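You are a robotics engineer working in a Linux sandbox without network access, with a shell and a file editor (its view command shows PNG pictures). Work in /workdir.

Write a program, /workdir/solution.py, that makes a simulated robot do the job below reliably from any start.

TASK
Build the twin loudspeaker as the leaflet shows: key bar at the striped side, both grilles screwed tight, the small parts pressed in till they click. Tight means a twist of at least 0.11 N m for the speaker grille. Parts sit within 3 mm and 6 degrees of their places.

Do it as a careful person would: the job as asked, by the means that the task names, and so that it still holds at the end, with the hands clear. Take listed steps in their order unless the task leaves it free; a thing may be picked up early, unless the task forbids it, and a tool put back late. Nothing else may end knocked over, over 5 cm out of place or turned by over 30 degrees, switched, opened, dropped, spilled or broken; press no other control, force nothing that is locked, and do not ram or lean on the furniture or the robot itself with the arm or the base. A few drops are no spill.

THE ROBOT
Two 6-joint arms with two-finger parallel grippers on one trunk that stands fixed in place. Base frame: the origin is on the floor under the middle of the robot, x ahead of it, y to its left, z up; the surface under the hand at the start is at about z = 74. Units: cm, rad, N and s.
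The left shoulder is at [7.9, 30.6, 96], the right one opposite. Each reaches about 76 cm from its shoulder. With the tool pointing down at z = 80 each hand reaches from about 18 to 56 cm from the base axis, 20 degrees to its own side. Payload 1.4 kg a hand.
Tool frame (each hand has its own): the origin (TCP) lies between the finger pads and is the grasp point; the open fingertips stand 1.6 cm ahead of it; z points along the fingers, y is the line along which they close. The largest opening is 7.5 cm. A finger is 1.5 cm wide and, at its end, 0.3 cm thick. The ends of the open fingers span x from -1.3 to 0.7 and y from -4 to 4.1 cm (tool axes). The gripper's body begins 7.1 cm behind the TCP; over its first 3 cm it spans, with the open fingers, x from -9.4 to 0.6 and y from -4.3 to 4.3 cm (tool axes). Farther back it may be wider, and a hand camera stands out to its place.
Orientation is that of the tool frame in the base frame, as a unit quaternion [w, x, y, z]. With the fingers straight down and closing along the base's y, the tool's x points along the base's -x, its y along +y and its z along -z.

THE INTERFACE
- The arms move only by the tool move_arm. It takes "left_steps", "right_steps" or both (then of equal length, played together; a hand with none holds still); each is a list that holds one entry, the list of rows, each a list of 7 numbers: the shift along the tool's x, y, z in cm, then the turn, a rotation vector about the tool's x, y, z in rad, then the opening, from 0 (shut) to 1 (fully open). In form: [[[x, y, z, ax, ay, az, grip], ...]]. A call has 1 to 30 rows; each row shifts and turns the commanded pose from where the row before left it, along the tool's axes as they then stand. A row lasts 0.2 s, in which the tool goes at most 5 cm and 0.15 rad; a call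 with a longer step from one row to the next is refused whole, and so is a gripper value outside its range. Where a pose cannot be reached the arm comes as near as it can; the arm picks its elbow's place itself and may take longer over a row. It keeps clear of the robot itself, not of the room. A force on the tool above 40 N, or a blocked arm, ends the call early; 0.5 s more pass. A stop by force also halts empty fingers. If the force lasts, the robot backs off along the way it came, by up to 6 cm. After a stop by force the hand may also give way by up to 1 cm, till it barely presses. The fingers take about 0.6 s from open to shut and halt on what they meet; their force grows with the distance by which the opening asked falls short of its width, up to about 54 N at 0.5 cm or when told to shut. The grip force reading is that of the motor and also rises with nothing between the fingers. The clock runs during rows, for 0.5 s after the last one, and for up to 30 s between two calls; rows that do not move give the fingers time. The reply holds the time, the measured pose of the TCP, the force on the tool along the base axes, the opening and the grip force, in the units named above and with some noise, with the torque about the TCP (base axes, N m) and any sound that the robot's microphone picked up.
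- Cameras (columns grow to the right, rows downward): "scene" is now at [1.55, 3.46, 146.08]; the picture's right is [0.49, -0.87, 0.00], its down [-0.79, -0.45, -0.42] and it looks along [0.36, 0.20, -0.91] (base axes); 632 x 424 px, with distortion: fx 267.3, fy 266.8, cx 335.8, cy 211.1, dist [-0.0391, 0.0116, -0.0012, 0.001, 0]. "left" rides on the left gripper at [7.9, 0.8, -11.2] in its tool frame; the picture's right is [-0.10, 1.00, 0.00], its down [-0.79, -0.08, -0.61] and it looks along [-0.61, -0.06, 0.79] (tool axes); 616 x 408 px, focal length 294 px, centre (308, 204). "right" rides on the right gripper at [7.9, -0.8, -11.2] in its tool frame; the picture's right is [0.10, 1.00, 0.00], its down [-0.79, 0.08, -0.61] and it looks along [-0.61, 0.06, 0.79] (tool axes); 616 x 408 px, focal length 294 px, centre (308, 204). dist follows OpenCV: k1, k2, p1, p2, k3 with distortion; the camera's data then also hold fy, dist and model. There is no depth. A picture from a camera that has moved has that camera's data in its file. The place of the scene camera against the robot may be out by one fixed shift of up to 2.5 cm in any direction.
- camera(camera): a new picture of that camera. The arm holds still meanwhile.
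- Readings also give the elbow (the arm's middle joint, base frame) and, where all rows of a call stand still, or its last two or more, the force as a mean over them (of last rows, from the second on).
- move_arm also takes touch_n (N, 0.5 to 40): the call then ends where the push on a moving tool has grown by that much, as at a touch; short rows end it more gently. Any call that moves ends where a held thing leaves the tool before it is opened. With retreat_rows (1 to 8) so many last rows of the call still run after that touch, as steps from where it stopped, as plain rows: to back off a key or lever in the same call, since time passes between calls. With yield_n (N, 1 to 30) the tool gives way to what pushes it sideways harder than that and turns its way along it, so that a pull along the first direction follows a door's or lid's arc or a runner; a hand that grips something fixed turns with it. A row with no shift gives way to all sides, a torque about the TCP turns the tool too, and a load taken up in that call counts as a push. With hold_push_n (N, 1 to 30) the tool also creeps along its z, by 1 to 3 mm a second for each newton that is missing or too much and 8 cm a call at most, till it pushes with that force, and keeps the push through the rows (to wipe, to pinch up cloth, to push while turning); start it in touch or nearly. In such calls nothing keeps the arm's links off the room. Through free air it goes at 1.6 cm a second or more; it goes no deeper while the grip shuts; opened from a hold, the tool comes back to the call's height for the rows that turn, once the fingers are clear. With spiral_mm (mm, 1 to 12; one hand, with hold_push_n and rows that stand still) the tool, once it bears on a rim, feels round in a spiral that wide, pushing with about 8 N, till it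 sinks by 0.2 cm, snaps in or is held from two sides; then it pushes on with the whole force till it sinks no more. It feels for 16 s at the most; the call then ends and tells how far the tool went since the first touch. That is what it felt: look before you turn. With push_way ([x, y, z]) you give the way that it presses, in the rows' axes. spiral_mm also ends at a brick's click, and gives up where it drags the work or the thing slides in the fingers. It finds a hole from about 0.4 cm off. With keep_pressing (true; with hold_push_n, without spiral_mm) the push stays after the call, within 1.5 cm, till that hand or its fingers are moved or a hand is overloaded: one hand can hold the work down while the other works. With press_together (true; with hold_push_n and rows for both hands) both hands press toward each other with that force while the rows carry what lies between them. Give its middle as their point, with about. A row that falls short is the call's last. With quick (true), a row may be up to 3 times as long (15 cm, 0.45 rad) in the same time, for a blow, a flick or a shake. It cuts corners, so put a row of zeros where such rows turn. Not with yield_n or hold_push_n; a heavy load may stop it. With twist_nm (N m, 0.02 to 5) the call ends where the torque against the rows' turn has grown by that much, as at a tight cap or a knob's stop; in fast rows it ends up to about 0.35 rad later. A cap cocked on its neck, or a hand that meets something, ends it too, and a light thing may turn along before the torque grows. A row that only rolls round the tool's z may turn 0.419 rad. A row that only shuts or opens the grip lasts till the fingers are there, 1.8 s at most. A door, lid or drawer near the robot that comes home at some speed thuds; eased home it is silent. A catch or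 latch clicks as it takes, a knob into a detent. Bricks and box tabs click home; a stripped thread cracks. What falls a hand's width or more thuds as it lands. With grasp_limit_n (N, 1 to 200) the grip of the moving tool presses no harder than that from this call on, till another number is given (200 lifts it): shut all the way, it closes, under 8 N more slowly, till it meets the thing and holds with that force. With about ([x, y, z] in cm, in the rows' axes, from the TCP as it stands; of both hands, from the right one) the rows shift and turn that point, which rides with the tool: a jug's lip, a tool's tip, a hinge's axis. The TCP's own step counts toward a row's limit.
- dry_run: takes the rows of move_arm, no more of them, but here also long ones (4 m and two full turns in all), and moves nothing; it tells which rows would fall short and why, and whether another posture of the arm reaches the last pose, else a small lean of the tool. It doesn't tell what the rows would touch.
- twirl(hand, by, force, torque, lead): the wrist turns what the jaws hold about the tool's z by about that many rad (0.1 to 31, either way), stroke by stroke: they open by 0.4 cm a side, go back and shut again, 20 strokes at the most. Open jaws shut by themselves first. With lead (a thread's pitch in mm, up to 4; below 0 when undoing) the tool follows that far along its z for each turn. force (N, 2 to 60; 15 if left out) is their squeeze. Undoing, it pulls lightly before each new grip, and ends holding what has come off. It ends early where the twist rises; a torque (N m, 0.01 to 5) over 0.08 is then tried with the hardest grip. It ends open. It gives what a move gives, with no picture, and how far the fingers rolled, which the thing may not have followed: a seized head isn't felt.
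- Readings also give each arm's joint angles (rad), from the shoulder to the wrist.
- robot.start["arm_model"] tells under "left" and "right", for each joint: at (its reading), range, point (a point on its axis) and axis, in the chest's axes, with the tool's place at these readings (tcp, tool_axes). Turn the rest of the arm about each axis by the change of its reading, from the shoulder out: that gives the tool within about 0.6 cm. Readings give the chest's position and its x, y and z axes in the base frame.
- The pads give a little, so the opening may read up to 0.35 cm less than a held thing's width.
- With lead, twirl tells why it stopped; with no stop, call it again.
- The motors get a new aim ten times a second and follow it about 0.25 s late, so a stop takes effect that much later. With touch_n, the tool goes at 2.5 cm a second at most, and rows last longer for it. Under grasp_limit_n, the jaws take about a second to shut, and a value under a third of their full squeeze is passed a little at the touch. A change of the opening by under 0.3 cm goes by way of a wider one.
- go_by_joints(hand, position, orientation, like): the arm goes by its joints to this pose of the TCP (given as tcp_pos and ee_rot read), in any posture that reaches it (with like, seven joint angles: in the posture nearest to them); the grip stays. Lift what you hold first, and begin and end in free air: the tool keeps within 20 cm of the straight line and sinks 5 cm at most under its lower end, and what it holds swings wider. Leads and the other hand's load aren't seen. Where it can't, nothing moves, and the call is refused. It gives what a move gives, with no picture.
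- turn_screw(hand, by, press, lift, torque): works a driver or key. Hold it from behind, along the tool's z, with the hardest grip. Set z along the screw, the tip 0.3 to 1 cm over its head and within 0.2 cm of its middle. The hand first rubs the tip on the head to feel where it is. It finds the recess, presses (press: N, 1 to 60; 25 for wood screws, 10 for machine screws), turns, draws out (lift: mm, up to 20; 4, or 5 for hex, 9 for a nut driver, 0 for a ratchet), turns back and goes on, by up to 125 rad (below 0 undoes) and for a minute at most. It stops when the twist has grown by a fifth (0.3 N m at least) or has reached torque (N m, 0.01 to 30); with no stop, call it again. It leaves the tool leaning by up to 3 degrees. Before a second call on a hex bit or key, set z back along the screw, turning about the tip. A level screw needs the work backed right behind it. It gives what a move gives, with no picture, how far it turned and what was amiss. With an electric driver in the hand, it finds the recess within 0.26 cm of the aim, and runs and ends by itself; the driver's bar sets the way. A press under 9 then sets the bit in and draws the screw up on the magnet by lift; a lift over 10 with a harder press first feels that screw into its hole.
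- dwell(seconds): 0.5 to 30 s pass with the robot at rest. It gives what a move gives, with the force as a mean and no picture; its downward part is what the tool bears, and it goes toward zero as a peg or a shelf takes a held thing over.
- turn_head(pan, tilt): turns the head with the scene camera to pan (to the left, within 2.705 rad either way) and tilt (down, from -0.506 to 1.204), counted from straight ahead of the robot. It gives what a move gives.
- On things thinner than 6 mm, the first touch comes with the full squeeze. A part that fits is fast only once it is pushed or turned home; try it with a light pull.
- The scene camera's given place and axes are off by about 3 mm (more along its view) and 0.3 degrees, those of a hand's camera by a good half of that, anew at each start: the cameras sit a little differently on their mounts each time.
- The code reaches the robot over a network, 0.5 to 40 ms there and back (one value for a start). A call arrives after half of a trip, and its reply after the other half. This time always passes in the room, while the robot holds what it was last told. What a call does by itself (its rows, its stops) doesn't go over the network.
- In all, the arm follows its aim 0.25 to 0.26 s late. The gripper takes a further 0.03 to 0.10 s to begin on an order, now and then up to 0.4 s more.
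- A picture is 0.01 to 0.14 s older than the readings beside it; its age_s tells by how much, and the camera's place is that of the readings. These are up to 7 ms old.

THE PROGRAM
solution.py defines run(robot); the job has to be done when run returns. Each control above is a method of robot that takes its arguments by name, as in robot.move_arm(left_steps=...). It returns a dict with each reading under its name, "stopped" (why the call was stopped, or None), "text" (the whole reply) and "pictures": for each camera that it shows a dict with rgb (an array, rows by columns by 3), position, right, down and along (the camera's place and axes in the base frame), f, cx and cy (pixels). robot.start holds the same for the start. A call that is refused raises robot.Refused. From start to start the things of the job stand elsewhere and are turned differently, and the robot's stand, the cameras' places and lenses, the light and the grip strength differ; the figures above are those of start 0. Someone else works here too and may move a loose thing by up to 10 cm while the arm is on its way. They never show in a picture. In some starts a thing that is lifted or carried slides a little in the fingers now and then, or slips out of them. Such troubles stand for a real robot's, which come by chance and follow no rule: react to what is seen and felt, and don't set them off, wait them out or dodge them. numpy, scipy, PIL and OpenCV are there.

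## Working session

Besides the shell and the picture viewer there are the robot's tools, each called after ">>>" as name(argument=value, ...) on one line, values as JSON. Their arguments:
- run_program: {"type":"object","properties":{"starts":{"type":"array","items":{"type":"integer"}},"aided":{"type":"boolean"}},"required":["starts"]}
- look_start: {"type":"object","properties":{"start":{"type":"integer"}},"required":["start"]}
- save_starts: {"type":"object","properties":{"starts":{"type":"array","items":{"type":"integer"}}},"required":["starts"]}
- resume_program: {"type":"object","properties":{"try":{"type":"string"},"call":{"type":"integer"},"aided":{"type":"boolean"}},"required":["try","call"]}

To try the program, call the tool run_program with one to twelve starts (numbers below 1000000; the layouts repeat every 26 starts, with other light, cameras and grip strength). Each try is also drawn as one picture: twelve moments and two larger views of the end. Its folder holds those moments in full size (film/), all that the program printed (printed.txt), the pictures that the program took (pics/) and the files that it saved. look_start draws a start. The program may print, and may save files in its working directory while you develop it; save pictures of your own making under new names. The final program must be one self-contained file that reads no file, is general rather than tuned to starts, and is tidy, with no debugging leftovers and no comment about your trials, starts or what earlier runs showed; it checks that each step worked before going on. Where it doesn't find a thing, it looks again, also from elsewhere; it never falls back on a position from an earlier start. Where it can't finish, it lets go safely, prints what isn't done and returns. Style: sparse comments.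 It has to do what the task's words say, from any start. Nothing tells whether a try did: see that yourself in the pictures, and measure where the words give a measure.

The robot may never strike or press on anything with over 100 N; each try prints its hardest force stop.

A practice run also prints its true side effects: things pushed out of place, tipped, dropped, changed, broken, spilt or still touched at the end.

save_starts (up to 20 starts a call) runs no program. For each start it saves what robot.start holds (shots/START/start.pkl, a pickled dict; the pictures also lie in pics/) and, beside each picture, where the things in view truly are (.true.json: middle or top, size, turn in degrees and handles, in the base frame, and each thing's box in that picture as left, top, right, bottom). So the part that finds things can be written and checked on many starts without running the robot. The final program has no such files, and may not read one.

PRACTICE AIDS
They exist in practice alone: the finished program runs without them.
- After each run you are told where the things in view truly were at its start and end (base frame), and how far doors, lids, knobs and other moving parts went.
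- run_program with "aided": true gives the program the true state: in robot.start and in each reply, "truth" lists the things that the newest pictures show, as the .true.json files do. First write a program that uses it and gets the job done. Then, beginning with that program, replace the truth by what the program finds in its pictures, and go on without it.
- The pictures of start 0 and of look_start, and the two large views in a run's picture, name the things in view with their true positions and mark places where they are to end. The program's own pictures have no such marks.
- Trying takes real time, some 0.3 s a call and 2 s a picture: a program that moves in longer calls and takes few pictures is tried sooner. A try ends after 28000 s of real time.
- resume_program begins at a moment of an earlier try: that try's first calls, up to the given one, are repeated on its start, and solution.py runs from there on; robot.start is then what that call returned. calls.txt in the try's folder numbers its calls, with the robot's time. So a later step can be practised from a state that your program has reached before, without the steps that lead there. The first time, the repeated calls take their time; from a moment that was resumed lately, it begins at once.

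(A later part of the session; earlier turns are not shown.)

```bash
cd /workdir && cp -r src src_048 && head -30 src/a_geom.py && cat src/c_hand.py src/d_parts.py src/e_belief.py
```

```text
from itertools import product

import numpy as np
import cv2
from scipy import ndimage
from scipy.spatial.transform import Rotation

PI = np.pi
SIDES = {"left": -1, "right": 1}
DOWN = np.diag([-1.0, 1.0, -1.0])
UP = np.array([0.0, 0.0, 1.0])
TABLE = 74.0


# ---------------------------------------------------------------- geometry

def rx(a):
    c, s = np.cos(a), np.sin(a)
    return np.array([[1, 0, 0], [0, c, -s], [0, s, c]])


def ry(a):
    c, s = np.cos(a), np.sin(a)
    return np.array([[c, 0, s], [0, 1, 0], [-s, 0, c]])


def rz(a):
    c, s = np.cos(a), np.sin(a)
    return np.array([[c, -s, 0], [s, c, 0], [0, 0, 1]])



# ---------------------------------------------------------------- the hand

OPEN = 7.5
TIP = 1.58


def finger_shape(width):
    """The outlines of both fingers as their own camera sees them."""
    S = Shape(0.14).pen(1, DARK)
    outer = [(0.593, 0.31, 1.4), (0.593, 0.782, -1.2), (0.593, 2.041, -4.2)]
    inner = [(-4.483, 0.189, -3), (-2.554, 0.088, -0.6), (-1.704, 0.046, 0.4), (-0.777, 0.013, 1.2)]
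    for s in (1, -1):
        for line in (outer, inner, [(0.593, 0.24, 1.503), (0.593, 0.02, 1.503)]):
            P = ((np.array(line) + [0, width / 2, 0]) * [1, s, 1])[::-s]
            for a, b in zip(P, P[1:]):
                S.line(a, b, 0.01)
    return S


def gripper_mask(view, mount, width):
    """The pixels of a hand camera that its own gripper covers."""
    mask = np.zeros((view.h, view.w), np.uint8)
    mask[284:] = 1
    tip = [(0.6, 0, 1.5), (0.6, 0.28, 1.5), (-0.4, 0, 1.55), (-0.4, 0.28, 1.55)]
    mid = [(0.6, 0.1, -1.2), (0.6, 0.78, -1.2), (-1.68, 0.05, 0.4), (-3.05, 0.12, -1.2)]
    root = [(0.6, 2.3, -4.8), (0.6, 2.65, -5.5), (0.6, 2.65, -7), (0.6, 0.3, -5.5), (-6.6, 0.3, -5.5)]
    for s in (1, -1):
        for part in (tip + mid, mid + root):
            pts = (np.array(part) + [0, width / 2, 0]) * [1, s, 1]
            cv2.fillConvexPoly(mask, cv2.convexHull(np.rint(view.lens(mount.inv(pts))).astype(np.int32)), 1)
    return cv2.dilate(mask, np.ones((3, 3), np.uint8)) > 0


def finger_surface():
    pts = []
    for i, z in enumerate(np.r_[np.arange(TIP, -3, -0.22), -3.3, -3.8, -4.3, -4.8, -5.4, -6]):
        back = np.interp(z, [-7, -5.5, 0.4, 1.2, TIP], [-7.2, -6.6, -1.7, -0.8, -0.45])
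        thick = np.interp(z, [-5.5, -1.2, TIP], [2.6, 0.78, 0.28])
        xs = np.linspace(back, 0.6, 2 if i % 3 else int(min(2.5 + (0.6 - back) / 0.8, 6)))
        pts += [(x, thick, z) for x in xs] + [(x, 0, z) for x in (back, 0.6)]
    return np.array(pts)


FINGER = finger_surface()


def finger_points(width):
    one = FINGER + [0, width / 2, 0]
    return np.r_[one, one * [1, -1, 1]]


def body_points(side):
    """Points of the gripper's body, wrist and camera, and how much room each needs around it."""
    body = [(x, y, -7.1) for x in (-9.4, -7, -4.5, -2, 0.7) for y in (-5.5, -3.3, -1.1, 1.1, 3.3, 5.5)]
    body += [(x, y, -10.2) for x in (-9.4, 0.7) for y in (-5.5, 0, 5.5)]
    wrist = [(-4.4, 0, z) for z in (-14, -18, -22, -26)]
    lens = cam_mount(side)([(x, y, z) for x in (-1.2, 1.2) for y in (-1.2, 1.2) for z in (-2.4, 0)])
    return np.r_[body, wrist, lens, [(2, 0, -13), (5, 0, -12.6)]], np.r_[[0.5] * 36, [5] * 4, [0.1] * 8, 1.2, 1.2]


# ---------------------------------------------------------------- the parts
# Each frame has its origin under the part's middle. The case's striped side faces -y.

POSTS = [(a * 9.9, b * 4.4) for a in (-1, 1) for b in (1, -1)]
COLLARS = [(-6.4, 1.2), (6.4, 1.2)]
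KEYS = {"red": -5.0, "white": -2.2, "yellow": 0.6, "knob": 4.6}
SOCKET = (-2.2, 0.5)
DECK = 4.4


def case_shape():
    S = Shape().paint("teal").box(0, 0, 11.1, 5.6, 0, 0.4)
    for s in (1, -1):
        S.box(0, s * 5.69, 11.3, 0.11, 0, 5).box(s * 11.19, 0, 0.11, 5.8, 0, 5)
    S.pen(1, LIGHT, TEAL).rect(0, 0, 11.28, 5.78, 5, 0.4)
    S.pen(0.7, LIGHT).rect(0, 0, 11.055, 5.555, 5, 0.3, hole=True)
    S.paint(None)
    for x, y in POSTS:
        S.box(x, y, 0.795, 0.795, 0.4, 4.41).pen(1, LIGHT).rect(x, y, 0.795, 0.795, 4.41, 0.25)
        S.pen(1.5, LIGHT).rect(x, y, 0.29, 0.29, 4.41, 0.05, hole=True)
    S.pen(0.7, LIGHT)
    for x, y, u, v, half in ((5, 3.8, 2.79, 1.47, 0.45), (-5, 3.8, 2.79, 1.47, 0.45), (-4.8, -1.4, 3.79, 2.13, 0.7)):
        for a in (1, -1):
            for b in (1, -1):
                for bar in ((x + a * u, y + b * (v - half + 0.09), 0.09, half),
                            (x + a * (u - half + 0.09), y + b * v, half, 0.09)):
                    S.box(*bar, 0.4, 1.31).rect(*bar, 1.31, 0.1)
    for a in (1, -1):
        S.ring(4.8 + a * 2.7, -1.4 + a * 1.7, 0.29, 0.85)
    return S


def baffle_shape(loose):
    S = Shape().paint("slate")
    holes = [(*c, 1.955) for c in COLLARS] + [(0, 3.3, 1.03), (0, -0.5, 1.03)] + [(*p, 0.32) for p in POSTS]
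    S.box(0, 0, 10.94, 5.44, 0.02, 0.48, holes)
    if loose:
        S.pen(1, LIGHT, DARK).rect(0, 0, 10.94, 5.44, 0.48, 0.2).pen(1, DARK).rect(0, 0, 10.94, 5.44, 0.02, 0.2)
    for x, y, r in holes:
        S.pen(1 if r > 1 else 2, LIGHT, DARK if loose else ANY).ring(x, y, r, 0.48, hole=True)
        if loose:
            S.pen(1, DARK).ring(x, y, r, 0.02, hole=True)
    S.pen(0.6, LIGHT)
    for x, y in COLLARS:
        S.drum(x, y, 2.495, 0.48, 0.92, 2.31).ring(x, y, 2.495, 0.92).ring(x, y, 2.31, 0.92, hole=True)
    S.box(0, -3.8, 6.6, 1.2, 0.48, 1.4).rect(0, -3.8, 6.6, 1.2, 1.4, 0.3)
    for name, x in KEYS.items():
        S.pen(2, LIGHT).ring(x, -3.8, 0.32, 1.4, hole=True)
        if name != "knob":
            S.pen(1.2, LIGHT).ring(x, -3.8, 0.72, 1.4, hole=True).ring(x, -3.8, 0.91, 1.4)
    return S


def pin_shape(paint, cue, r, z0, z1, bevel):
    """A round head on a stem with a ball end."""
    S = Shape(0.12).paint("dim").lump(np.r_[circle(0, 0, 0.18, 0), circle(0, 0, 0.25, z0)])
    S.paint("mirror" if paint == "silver" else paint).drum(0, 0, r - 0.015, z0, z1 - bevel)
    S.paint(paint).drum(0, 0, r - bevel, z1 - bevel, z1 - 0.5 * bevel)
    S.paint(None).drum(0, 0, 0.22, 0.2, z0).drum(0, 0, 0.14, 0.07, 0.2)
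    if bevel > 0.1:
        S.pen(1, ANY, cue, rounded=1.55 * bevel).ring(0, 0, r, z1).pen(0.4).ring(0, 0, r - bevel, z1)
        S.pen(0.5, LIGHT, cue).ring(0, 0, r, z1 - bevel)
    else:
        S.pen(1.5, ANY if paint == "silver" else LIGHT, cue).ring(0, 0, r - 0.3 * bevel, z1 - 0.3 * bevel)
    weight = 0.5 if paint == "silver" else 1
    S.pen(weight, ANY, cue, True, 0.03).ring(0, 0, r, z0).pen(weight, cue).flank(0, 0, r, z0, r, z1 - 0.13)
    return S.flank(0, 0, 0.25, 0.2, 0.25, z0).pen(2 * weight, ANY, cue, True, 0.24).ring(0, 0, 0.25, 0)


def tube_shape():
    S = Shape(0.16).paint("orange").drum(0, 0, 0.98, 0, 2.8).turned(1.35, 2.8, 3.4, ORANGE, rounded=0.12)
    S.pen(1, ORANGE).flank(0, 0, 0.98, 0.1, 0.98, 2.8).pen(1, ANY, ORANGE, True).ring(0, 0, 0.98, 0)
    return S.pen(1, LIGHT).ring(0, 0, 0.825, 3.4, hole=True)


def tweeter_shape():
    S = Shape(0.16).paint("steel").drum(0, 0, 0.98, 0, 1.11).turned(1.35, 1.11, 1.73, ANY, ANY, 0.13)
    S.pen(0.5).flank(0, 0, 0.98, 0.1, 0.98, 1.11).pen(0.5, under=True).ring(0, 0, 0.98, 0)
    S.paint("black").lump(np.r_[circle(0, 0, 0.78, 1.73), circle(0, 0, 0.45, 2.07), [(0, 0, 2.2)]])
    return S.paint(None).drum(0, 0, 0.6, 1.73, 1.98).pen(1.5, LIGHT).ring(0, 0, 0.79, 1.73, hole=True)


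def driver_shape():
    S = Shape(0.22).paint("steel").drum(0, 0, 1.28, 0, 1.02).pen(0.5).flank(0, 0, 1.28, 0, 1.28, 1.02).ring(0, 0, 1.28, 0)
    S.paint("black").lump(np.r_[circle(0, 0, 1.3, 1.02), circle(0, 0, 2.06, 2.31)]).turned(2.2, 2.31, 3, DARK)
    S.paint(None).drum(0, 0, 1.28, 1.02, 2.31).drum(0, 0, 1.65, 1.7, 2.31)
    return S.flank(0, 0, 1.3, 1.02, 2.06, 2.31).pen(1, ANY, DARK, True).ring(0, 0, 1.28, 1.02)


def seated_driver_shape():
    S = Shape(0.22).drum(0, 0, 1.28, 0, 2.31).drum(0, 0, 2.19, 2.31, 2.98, 1.95)
    return S.pen(1, LIGHT, ANY).ring(0, 0, 2.2, 3).pen(1, LIGHT).ring(0, 0, 1.94, 3, hole=True).pen(0.5).ring(0, 0, 0.69, 2.44)


def grille_shape():
    return Shape().paint("cream").turned(2.95, 0, 1.0, ANY).drum(0, 0, 2.5, 1.0, 1.12)


def pad_shape():
    S = Shape(0.2).paint("foam").block(2.5, 1.2, 0.05, 1.95, ANY, 0.05).pen(0.5)
    for a in (1, -1):
        for b in (1, -1):
            S.flank(a * 2.35, b * 1.05, 0.15, 0.15, 0.15, 1.85)
    return S


def battery_shape():
    S = Shape(0.22).paint("blue").block(3.5, 1.86, 0, 1.8, BLUE, 0.55)
    return S.paint("white").box(0, 0, 0.82, 1.22, 1.7, 1.8).pen(1, BLUE).rect(0, 0, 0.82, 1.22, 1.8, hole=True)


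def radio_shape():
    S = Shape(0.12).paint("gold").box(0, 0, 0.15, 0.6, 0, 0.6).pen(0.5, ANY, YELLOW, True).rect(0, 0, 0.15, 0.6, 0.03)
    S.paint("red").box(0, 0, 0.92, 1.3, 0.6, 0.7)
    S.pen(1, ANY, RED, True).rect(0, 0, 0.92, 1.3, 0.62).pen(1, ANY, RED).rect(0, 0, 0.92, 1.3, 0.7)
    S.box(0, 0, 0.8, 1.12, 0.7, 1.35).pen(1, LIGHT, RED).rect(0, 0, 0.8, 1.12, 1.35).pen(1)
    for a, b in product((1, -1), repeat=2):
        S.flank(a * 0.77, b * 1.09, 0.035, 0.75, 0.035, 1.3).flank(a * 0.12, b * 0.57, 0.035, 0.08, 0.035, 0.55)
    return S.paint("steel").box(0, 0, 0.61, 0.82, 1.35, 1.38).pen(1.5, RED).rect(0, 0, 0.61, 0.82, 1.38, hole=True)


def amplifier_shape():
    S = Shape(0.18).paint("green").box(0, 0, 3.3, 2.3, 0, 0.16)
    S.pen(1, LIGHT, GREEN).rect(0, 0, 3.3, 2.3, 0.16, 0.15).pen(1, ANY, GREEN, True).rect(0, 0, 3.3, 2.3, 0, 0.15)
    S.paint("steel").box(0.5, 0, 1.11, 1.11, 0.16, 1.35).pen(0.6, GREY).rect(0.5, 0, 1.11, 1.11, 0.16)
    S.pen(0.6, LIGHT).rect(0.5, 0, 1.11, 1.11, 1.35)
    S.paint("black").box(*SOCKET, 0.44, 0.95, 0.16, 0.83).pen(1, LIGHT, DARK).rect(*SOCKET, 0.44, 0.95, 0.83)
    S.pen(1, DARK).rect(*SOCKET, 0.44, 0.95, 0.16).pen(1, LIGHT).rect(*SOCKET, 0.17, 0.63, 0.83, 0.02, hole=True)
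    for s in (1, -1):
        S.pen(1.5, GREEN).ring(s * 2.7, s * 1.7, 0.21, 0.16, hole=True)
    for y in (-0.55, -1.52):
        S.drum(2.65, y, 0.36, 0.16, 1.3).pen(0.4, DARK).ring(2.65, y, 0.36, 1.3).flank(2.65, y, 0.36, 0.16, 0.36, 1.3)
    return S


def rack_shape():
    return Shape(0.3).paint("navy").block(10.05, 4.38, 0, 1.17, BLUE)


def leaflet_shape():
    S = Shape().paint("white").lump([(x, y, z) for y in (-22.2, 22.2) for x, z in ((-1, 0), (15, 24.5), (18, 0))]).paint(None)
    for u in np.arange(12) / 12:
        S.box(9 + 7 * u, 0, 9 - 7 * u, 21.2, 25 * u, 25 * u + 2.1)
    return S


class Kind:
    """period is the turn about z that leaves the part as it was, 0 for a round one.
    A grip is a point between the pads, the way they close (None for any), the width, and how far out on the fingers.
    It can lie as in rests, and falls back to one of them from those in leans."""

    def __init__(self, shape, count, period, grips=(), mass=0.01, flips=True):
        self.shape, self.count, self.period, self.grips, self.mass = shape, count, period, grips, mass
        self.hull = np.concatenate([P for P, _ in shape.lumps])
        self.size = np.ptp(self.hull, axis=0).max()
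        bulk = [np.ptp(P, axis=0).prod() for P, _ in shape.lumps]
        self.centre = np.average([P.mean(0) for P, _ in shape.lumps], 0, bulk)
        self.radius = norm(self.hull - self.centre).max()
        self.skin = np.r_[self.hull, shape.E[::4, :3]] if self.size > 4.5 else self.hull
        self.paints = {colour for _, colour in shape.lumps}
        self.rests = [np.eye(3)]
        for turn, span in ((rx, 181), (ry, 181 if period else 0)):
            ways = [turn(a) for a in np.radians(np.arange(-2, span + 4, 2))]
            high = [((self.centre - self.hull) @ R[2]).max() for R in ways]
            self.rests += [ways[i] for i in range(8, len(ways) - 1)
                           if high[i - 1] > high[i] <= high[i + 1] and (flips or ways[i][2, 2] > -0.9)]
        self.leans = [rotm(0.35 * unit(rotv(R))) @ R for R in self.rests if -0.1 < R[2, 2] < 0.9]

    def resting(self, x, y, R, floor=TABLE):
        """The pose with the centre over x, y and the lowest point on the floor."""
        return Pose(np.r_[[x, y] - (R @ self.centre)[:2], floor - (self.hull @ R[2]).min() * (R[2, 2] < 0.9999)], R)


def kinds():
    def round_kind(shape, count, z, width, out, flips=True):
        return Kind(shape, count, 0, [((0, 0, z), None, width, out)], flips=flips)

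    walls = [((x, s * 5.67, 4.0), PI / 2, 0.25, 0.6) for s in (1, -1) for x in (0, -2, 2, -4, 4, -6, 6)]
    walls += [((s * 11.17, y, 3.7), 0, 0.25, 0.6) for s in (1, -1) for y in (0, -1.5, 1.5)]
    out = {
        "case": Kind(case_shape(), 1, 2 * PI, walls, 0.27),
        "rack": Kind(rack_shape(), 1, PI),
        "leaflet": Kind(leaflet_shape(), 1, 2 * PI),
        "baffle": Kind(baffle_shape(True), 1, 2 * PI, [((x, -3.8, 1.05), PI / 2, 2.4, 1.15) for x in (0, -1.5, 1.5, -3, 3)], 0.12),
        "pad": Kind(pad_shape(), 2, PI, [((0, 0, 1.5), 0, 5.0, 1.0), ((0, 0, 1.3), PI / 2, 2.4, 0.8)], flips=False),
        "battery": Kind(battery_shape(), 1, PI, [((0, 0, 1.0), PI / 2, 3.7, 0.9), ((0, 0, 1.0), 0, 7.0, 0.9)], 0.06),
        "amplifier": Kind(amplifier_shape(), 1, 2 * PI, [((0.5, 0, 0.9), way, 2.2, 1.1) for way in (PI / 2, 0)], 0.02),
        "radio": Kind(radio_shape(), 1, PI, [((0, 0, 1.15), PI / 2, 2.24, 1.33), ((0, 0, 1.15), 0, 1.6, 1.33)]),
        "rivet": round_kind(pin_shape("cream", ANY, 0.695, 1.355, 1.98, 0.14), 4, 1.65, 1.4, 1.2),
        "driver": Kind(driver_shape(), 2, 0, [((0, 0, 2.6), None, 4.4, 1.2), ((0, 0, 2.8), None, 4.4, 1.33), ((0, 0, 0.5), None, 2.56, 1.1)]),
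        "grille": round_kind(grille_shape(), 2, 0.65, 5.9, 1.2, False),
        "tube": round_kind(tube_shape(), 1, 3.1, 2.7, 1.2),
        "tweeter": round_kind(tweeter_shape(), 1, 1.42, 2.7, 1.2),
        "knob": round_kind(pin_shape("silver", ANY, 1.06, 0.82, 2.15, 0.07), 1, 1.6, 2.1, 1.05),
    }
    for name, cue in (("yellow", YELLOW), ("white", ANY), ("red", RED)):
        out[name] = round_kind(pin_shape(name, cue, 0.69, 0.82, 1.55, 0.06), 1, 1.22, 1.4, 1.2)
    return out


KINDS = kinds()
SEATED = {"baffle": baffle_shape(False), "driver": seated_driver_shape()}


# ---------------------------------------------------------------- what is believed

class Belief:
    """One Kalman filter over the errors of the arms and cameras and the poses of all things."""

    def __init__(self):
        self.x, self.P, self.things, self.spare = np.zeros(0), np.zeros((0, 0)), [], []

    def restart(self, x, P):
        self.x, self.P, self.things[:], self.spare = x.copy(), P.copy(), [], []

    def block(self, sigma):
        n, m = len(self.x), len(sigma)
        if not self.spare:
            self.x, self.P = np.pad(self.x, (0, m)), np.pad(self.P, (0, m))
        at = self.spare.pop() if self.spare else slice(n, n + m)
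        self.reset(at, sigma)
        return at

    def release(self, at):
        self.spare.append(at)

    def reset(self, at, sigma):
        self.P[at] = self.P[:, at] = 0
        self.loosen(at, sigma)

    def loosen(self, at, sigma):
        self.P[at, at] += np.diag(np.square(sigma))

    def loosen_along(self, at, way):
        way = np.pad(way, (0, 6 - len(way)))
        self.P[at, at] += np.outer(way, way)

    def fade(self, at, keep, sigma):
        self.x[at] *= keep
        self.P[at] *= keep
        self.P[:, at] *= keep
        self.loosen(at, np.asarray(sigma) * np.sqrt(1 - keep ** 2))

    def rows(self, *parts):
        G = np.zeros((len(parts[0][1]), len(self.x)))
        for at, J in parts:
            G[:, at] += J
        return G

    def spread(self, G):
        return G @ self.P @ G.T

    def redefine(self, at, G):
        """From now on the states at stand for G x."""
        self.P[at] = G @ self.P
        self.P[:, at] = self.P @ G.T

    def know(self, G, change, sigma):
        """G x is found to be off by change, give or take sigma."""
        K = self.P @ G.T @ np.linalg.inv(self.spread(G) + np.diag(np.square(sigma)))
        self.update(K @ change, K @ G @ self.P)

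    def learn(self, G, S, change, info):
        """G x had the covariance S, and a measurement with that information has moved it by change."""
        K = self.P @ G.T @ np.linalg.inv(S)
        self.update(K @ change, K @ (S - np.linalg.inv(np.linalg.inv(S) + info)) @ K.T)

    def update(self, step, gain):
        self.x += step
        self.P -= (gain + gain.T) / 2
        for thing in self.things:
            thing.local = thing.local.nudged(self.x[thing.at])
            self.x[thing.at] = 0


def carried(point, to):
    """Maps a small shift and turn about point to the same motion about to."""
    T = np.eye(6)
    T[:3, 3:] = -skew(to - point)
    return T
```

```bash
cd /workdir && cat src/m_job.py
```

```text
# ---------------------------------------------------------------- the job

FLOOR = 0.57


class Job(Handler):
    plan = ()

    def seats(self):
        """The leaflet's steps, one after the other."""
        case = self.named("case")[0]
        board, baffle = Seat("amplifier", case, (4.8, -1.4, 0.92), 0.76, 0.06), Seat("baffle", case, (0, 0, DECK), 0.6, 0.11)
        out = [Seat("pad", case, (x, 3.8, FLOOR), 0.76, 0.2) for x in (-5, 5)]
        out += [Seat("battery", case, (-4.8, -1.4, FLOOR), 0.8, 0.18), board,
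                Seat("radio", board, (*SOCKET, 0.3), 0.53, 0.04, (1.38, 0)), baffle]
        out += [Seat("rivet", baffle, (*p, 0.55 - 1.355), 1.305, 0.06, (1.98, 0)) for p in POSTS]
        out += [Seat("driver", baffle, (*c, 0.5 - 2.31), 0.42, 0.11) for c in COLLARS]
        out += [Seat("grille", baffle, (*c, 0.92), 0.15, 0.1, thread=0.3) for c in COLLARS]
        out += [Seat("tube", baffle, (0, -0.5, 0.5 - 2.8), 2.8, 0.05, (3.4, 1.85)),
                Seat("tweeter", baffle, (0, 3.3, 0.5 - 1.11), 1.11, 0.05, (1.73, 1.85))]
        return out + [Seat(name, baffle, (KEYS[name], -3.8, 1.4 - 0.82), 0.82, 0.06, (2.15 if name == "knob" else 1.55, 0))
                      for name in ("knob", "yellow", "white", "red")]

    def missing(self, names=KINDS):
        return [name for name in names if name != "leaflet" and len(self.named(name)) < KINDS[name].count]

    def sweep_table(self, names, least, region=True):
        """Look where the least has been seen so far, till nothing is missing or that is no longer worth it."""
        reach = np.min([norm(CELLS[:, :2] - shoulder(side)[:2]) for side in SIDES], 0)
        free, eyes = (self.inland(CELLS) > 1) & (reach < 79) & region, []
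        for t in self.things:
            if t.name in LARGE:
                Q = t.pose.inv(CELLS)[:, :2]
                free &= ((Q < t.kind.hull.min(0)[:2] - 1) | (Q > t.kind.hull.max(0)[:2] + 1)).any(1)
        cells = CELLS[free]
        apart = norm(cells[:, None] - cells)
        while self.missing(names) and len(eyes) < 24:
            worth = self.unseen[free] * (2 + np.exp(-(apart / 9) ** 2) @ self.unseen[free]) ** 0.5
            if worth.max(initial=0) < least:
                return
            point = cells[np.argmax(worth - (0.01 * norm(cells - eyes[-1]) if eyes else 0))]
            say("search", self.missing(names), point, "%.2f" % worth.max())
            view = self.look_at(point, 26, eyes)
            self.unseen[norm(CELLS - point) < 5] *= 0.4
            if view:
                eyes.append(view.cam.p)
                self.scan(view, 42)
                self.inspect()

    def doubt_surplus(self):
        for t in self.things:
            t.sure &= t.parent is not None or t.name in LARGE or len(self.named(t.name)) <= t.kind.count
        self.inspect(17)

    def search(self, names, spot=None, least=0.25):
        """Look in ever more places till none of these kinds is missing."""
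        if spot is not None:
            self.unseen = np.maximum(self.unseen, 0.15 + np.exp(-(norm(CELLS - spot) / 11) ** 2))
            self.sweep_table(names, 1.0, norm(CELLS - spot) < 16)
        for pan in (0, 0.55, -0.55):
            if self.missing(names):
                self.survey(pan)
                self.inspect()
        self.doubt_surplus()
        self.sweep_table(names, least)

    def refind(self, thing):
        """Find a large thing again after it has moved."""
        for pan in (0, 0.4, -0.4):
            for arm in self.arms:
                self.park(arm)
            self.robot.turn_head(pan=pan, tilt=1.0)
            thing.attach(None)
            thing.put(flat(*thing.pose.p[:2], thing.pose.yaw), 5.0, 0.3)
            if self.observe(self.head.view(), thing, 0.35).good:
                thing.stir(0.3, 0.02)
                view = self.look_at(thing.centre, 30, thing=thing)
                if view and self.observe(view, thing).good:
                    break
        thing.astray = False

    def put_away(self, arm):
        """Set down what the hand holds on a free spot."""
        thing, obstacles = arm.held, self.obstacles()
        arm.hold.tool = thing.local.inv
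        for R in thing.kind.rests:
            for _, spot, yaw in self.spots(thing, [arm])[:30]:
                for turn in np.arange(6) * PI / 3 if yaw is None else (yaw,):
                    place = self.placing(arm.hold, thing.kind, thing.kind.resting(*spot, rz(turn) @ R), obstacles)
                    if place:
                        return self.set_down(arm, place)
        raise Trouble("no place to put the %s down" % thing.name)

    def recover(self, lost):
        """Get the hands free, and find out where a thing has got to."""
        for arm in self.arms:
            if arm in self.unparked:
                self.rise(arm, 3)
            if arm.held:
                self.put_away(arm)
        if lost in self.things and lost.parent is not None:
            try:
                return self.locate(lost)
            except Lost as error:
                if error.args[0] is not lost:
                    raise
        if lost is not None and lost.name in LARGE:
            self.refind(lost)
        elif lost in self.things:
            self.forget(lost)
            self.search([lost.name], lost.centre)

    def attempt(self, step, *details):
        lost, failed = [], False
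        for _ in range(12):
            try:
                while failed:
                    self.recover(lost[-1] if lost else None)
                    lost = lost[:-1]
                    failed = bool(lost)
                for thing in [t for t in self.things if t.astray and t.parent is None]:
                    self.refind(thing)
                return step(*details)
            except Lost as error:
                print("Looking for the %s again." % error.args[0].name)
                say(traceback.format_exc(-2), self.robot.n)
                lost, failed = lost + [error.args[0]] * (error.args[0] not in lost), True
            except Trouble as error:
                if "nowhere" in str(error): raise
                print("Trying again: %s." % error)
                say(traceback.format_exc(-2), self.robot.n)
                failed = True
            if self.overdue:
                break
        raise Trouble("a step keeps failing")

    def shift(self, thing, grip, place):
        if grip is None:
            raise Trouble("no way to move the %s" % thing.name)
        say("shift", thing, grip.arm.side, "pitch %.0f" % np.degrees(pitch_of(thing.pose.R @ grip.tool.R)), place.pose.p, "tilt %.0f" % np.degrees(place.pose.tilt))
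        self.pick(thing, grip)
        self.set_down(grip.arm, place)

    def bring_case(self):
        case = self.named("case")[0]
        here, inside = case.local, [seat for seat in self.plan if seat.on is case and self.named(seat.name)]
        for _, pose, blocking in self.bench_spots(case)[:60]:
            case.local = pose
            handy = all(self.accessible(seat, self.obstacles(*self.named(seat.name), *blocking)) for seat in inside)
            case.local = here
            if not handy:
                continue
            if pose is here:
                return
            if self.choose(case, pose, obstacles=self.obstacles(case, *blocking))[1]:
                say("case to", pose.p, np.degrees(pose.yaw), blocking)
                for thing in blocking:
                    self.shift(thing, *self.staging(thing, None, pose)[1:])
                return self.shift(case, *self.choose(case, pose)[1:])
        raise Trouble("no place for the case")

    def make_room(self, thing):
        """Have another look at a part that can't be gripped and at its neighbours, and move one away or draw the part nearer."""
        def neighbours():
            return sorted((t for t in self.things if t.name in SMALL and t.parent is None and norm(t.centre - spot) < 10),
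                          key=lambda t: norm(t.centre - spot) - t.kind.radius)

        spot, name = thing.centre, thing.name
        reach = min(bearing(arm, spot)[1] for arm in self.arms)
        if reach < 60 or not self.raking(thing):
            count = len(neighbours())
            for t in neighbours():
                t.sure = False
            self.inspect(19)
            thing = next((t for t in neighbours() if t.name == name), None)
            if thing is None or len(neighbours()) != count:
                return
            for t in neighbours():
                grip, place = self.staging(t)[1:]
                if grip:
                    return self.shift(t, grip, place)
        if reach > 40 and self.raking(thing):
            self.rake(thing)
            self.search([name], spot)

    def fetch(self, seat):
        """Pick up a part for a seat, by way of other spots if it is far off or lies badly. Tells the hand and the place."""
        moves = 0
        for _ in range(9):
            for again in range(2):
                if all(t.fitted for t in self.named(seat.name)):
                    self.unseen = np.maximum(self.unseen, 0.4 * again)
                    self.search([seat.name])
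            loose = [t for t in self.named(seat.name) if not t.fitted]
            loose = [t for t in loose if t.parent is not None] or loose
            if not loose:
                raise Trouble("the %s is nowhere to be seen" % seat.name)
            cost, grip, place, thing = min([(*self.choose(t, seat.pose, seat.short, lean=seat.lean), t) for t in loose], key=lambda p: p[0])
            if cost > 3.5 + moves:
                detour = min([(*self.staging(t, seat), t) for t in loose], key=lambda p: p[0])
                if detour[0] + 1.5 < cost:
                    self.shift(detour[3], *detour[1:3])
                    moves += 1
                    continue
                if grip is None:
                    self.make_room(thing)
                    continue
            say("fit", thing, grip.arm.side, "pitch %.0f" % np.degrees(pitch_of(thing.pose.R @ grip.tool.R)), "cost %.1f short %.1f" % (cost, place.short))
            local = seat.host.pose.inv @ place.pose
            self.pick(thing, grip)
            place.pose = seat.host.pose @ local
            return grip.arm, place
        raise Trouble("no way to fit the " + seat.name)

    def fit(self, seat):
        begun = [t for t in self.named(seat.name) if t.parent is seat.host and not t.fitted
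                 and (t.turned > 0 if seat.thread else t.clicked or self.in_line(t, 0.6 * seat.depth * bool(seat.press)))]
        if begun:
            arm, thing = None, begun[0]
        else:
            arm, place = self.fetch(seat)
            thing = arm.held
            self.insert(arm, place, seat)
        self.make_fast(arm, thing, seat)
        thing.local = thing.home.shifted(-seat.thread * UP)
        self.belief.reset(thing.at, [0.6 * seat.play, 0.6 * seat.play, 0.03, 0.003, 0.003, 0.6 * seat.play / thing.kind.radius])
        thing.fitted, seat.thing = True, thing

    def get_bearings(self):
        """Find the large things and calibrate the arms on them. Tells whether they stood still meanwhile."""
        surveys = [self.survey(pan) for pan in (0, 0.4, -0.4) if self.missing(LARGE)]
        if not self.named("case") or not self.named("baffle"):
            return False
        large = [t for t in self.things if t.name in ("case", "baffle", "rack")]
        x, y = np.mean([t.centre[:2] for t in large], 0)
        self.robot.turn_head(pan=float(np.arctan2(y, x)), tilt=1.0)
        before = self.head.view()
        where, good = self.taken(before, large, 2), all(self.calibrate(arm, 6) for arm in self.arms[::-1])
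        for thing in large:
            eyes = []
            while good and thing.kind.period > PI and not thing.sure:
                view = len(eyes) < 5 and self.look_at(thing.centre, 25, eyes, thing)
                good = bool(view)
                if view:
                    eyes.append(view.cam.p)
                    self.see_large(view)
        for arm in self.arms:
            self.park(arm)
        self.head.place_camera(surveys[0])
        self.find_table(surveys[0])
        change = cv2.blur(self.head.view().soft - before.soft, (3, 3))[where]
        say("bearings", good, (np.abs(change - np.median(change, 0)).max(1) > 20).sum(), self.robot.n)
        return good and (np.abs(change - np.median(change, 0)).max(1) > 20).sum() < 40

    def get_ready(self):
        for arm in self.arms:
            arm.find_fingers(arm.view(self.robot.start["pictures"][arm.side]))
        blank = self.belief.x.copy(), self.belief.P.copy()
        for _ in range(4):
            self.belief.restart(*blank)
            if self.get_bearings():
                break
        else:
            raise Trouble("the case and the baffle can't be made out")
        self.inspect()
        self.search(SMALL, least=1.9)
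        self.plan, self.wary = self.seats(), True

    def build(self):
        self.get_ready()
        self.attempt(self.bring_case)
        for seat in self.plan:
            self.attempt(self.fit, seat)

    def finish(self):
        for arm in self.arms:
            try:
                if arm.held:
                    self.rise(arm, 3)
                    self.put_away(arm)
                self.park(arm)
            except (Trouble, Lost, self.robot.Refused) as error:
                print("The %s hand isn't clear: %s." % (arm.side, error))


def run(robot):
    job = Job(robot)
    try:
        job.build()
    except (Trouble, Lost, robot.Refused) as error:
        print("Stopped: %s." % error)
    job.finish()
    undone = [seat.name for seat in job.plan if seat.thing is None] if job.plan else ["all parts"]
    print("Not fitted: %s." % ", ".join(undone) if undone else "The loudspeaker is built.")
```

```bash
cd /workdir && python - <<'E'
p='src/a_geom.py'
s=open(p).read()
doc='''"""Builds the twin loudspeaker. Shape models of the parts and fingers are fitted to the pictures, and one filter
keeps their poses together with the errors of the arms and cameras. Units: cm, rad, N."""
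'''
if not s.startswith('"""'):
    open(p,'w').write(doc+s)
E
python fin.py && python -c "
exec(open('solution.py').read()); print('ok', run)" && grep -n "print(" solution.py && grep -n -i -E "start [0-9]|trial|debug|earlier run|TODO" solution.py; cp src/a_geom.py src_048/
```

```text
attributes never read set()
3014 lines, longest 147
ok <function run at 0x7f1a13761c60>
2851:                print("Looking for the %s again." % error.args[0].name)
2854:                print("Trying again: %s." % error)
3002:                print("The %s hand isn't clear: %s." % (arm.side, error))
3010:        print("Stopped: %s." % error)
3013:    print("Not fitted: %s." % ", ".join(undone) if undone else "The loudspeaker is built.")
1451:def evidence(trial):
1452:    return sum((g.match - 0.3) * g.fit.count + g.score / 25 for g in trial) + 6 * (trial[0].rest.tilt < 0.01)
1596:        todo, out = blobs(odd, 3), []
1597:        while todo:
1598:            blob = todo.pop(0)
1606:                todo = [b for b in todo if not (b & blob).any()]
1613:                todo += [b for b in blobs(blob & ~hidden, 3) if b.sum() < blob.sum()]
1883:        trials = sorted(weigh(looks, guesses), key=lambda trial: 6 * spare[trial[0].name] - evidence(trial))
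1884:        trial, best = trials[0], trials[0][-1]
1885:        rivals = [t for t in trials if not t[-1].like(best)]
1886:        margin = evidence(trial) - max([0] + [evidence(t) for t in rivals])
1887:        match = sum(g.support for g in trial) / max(sum(g.fit.count for g in trial), 1)
1888:        if (match > 0.4 or margin > 50) and best.match > 0.3 and any(g.plain(0.15) for g in trial) \
1889:                and evidence(trial) > 17 * spare[best.name] and not self.occupied(best):
1894:                sure = match > (0.38 if margin > 100 else 0.47) and any(g.plain(0.3) and g.seen > 0.6 for g in trial) \
1898:                thing.looks, thing.guesses = looks, [max(t, key=lambda g: g.match) for t in [trial] + rivals[:5]]
1938:            todo = [t for t in self.things if t.name in SMALL and not t.sure]
1939:            if not todo:
1942:            thing = max(todo, key=lambda t: side * t.centre[1])
1945:            near = [t.centre for t in todo if norm(t.centre - spot) < 12 and not before and not thing.looks and distance > 20]
```

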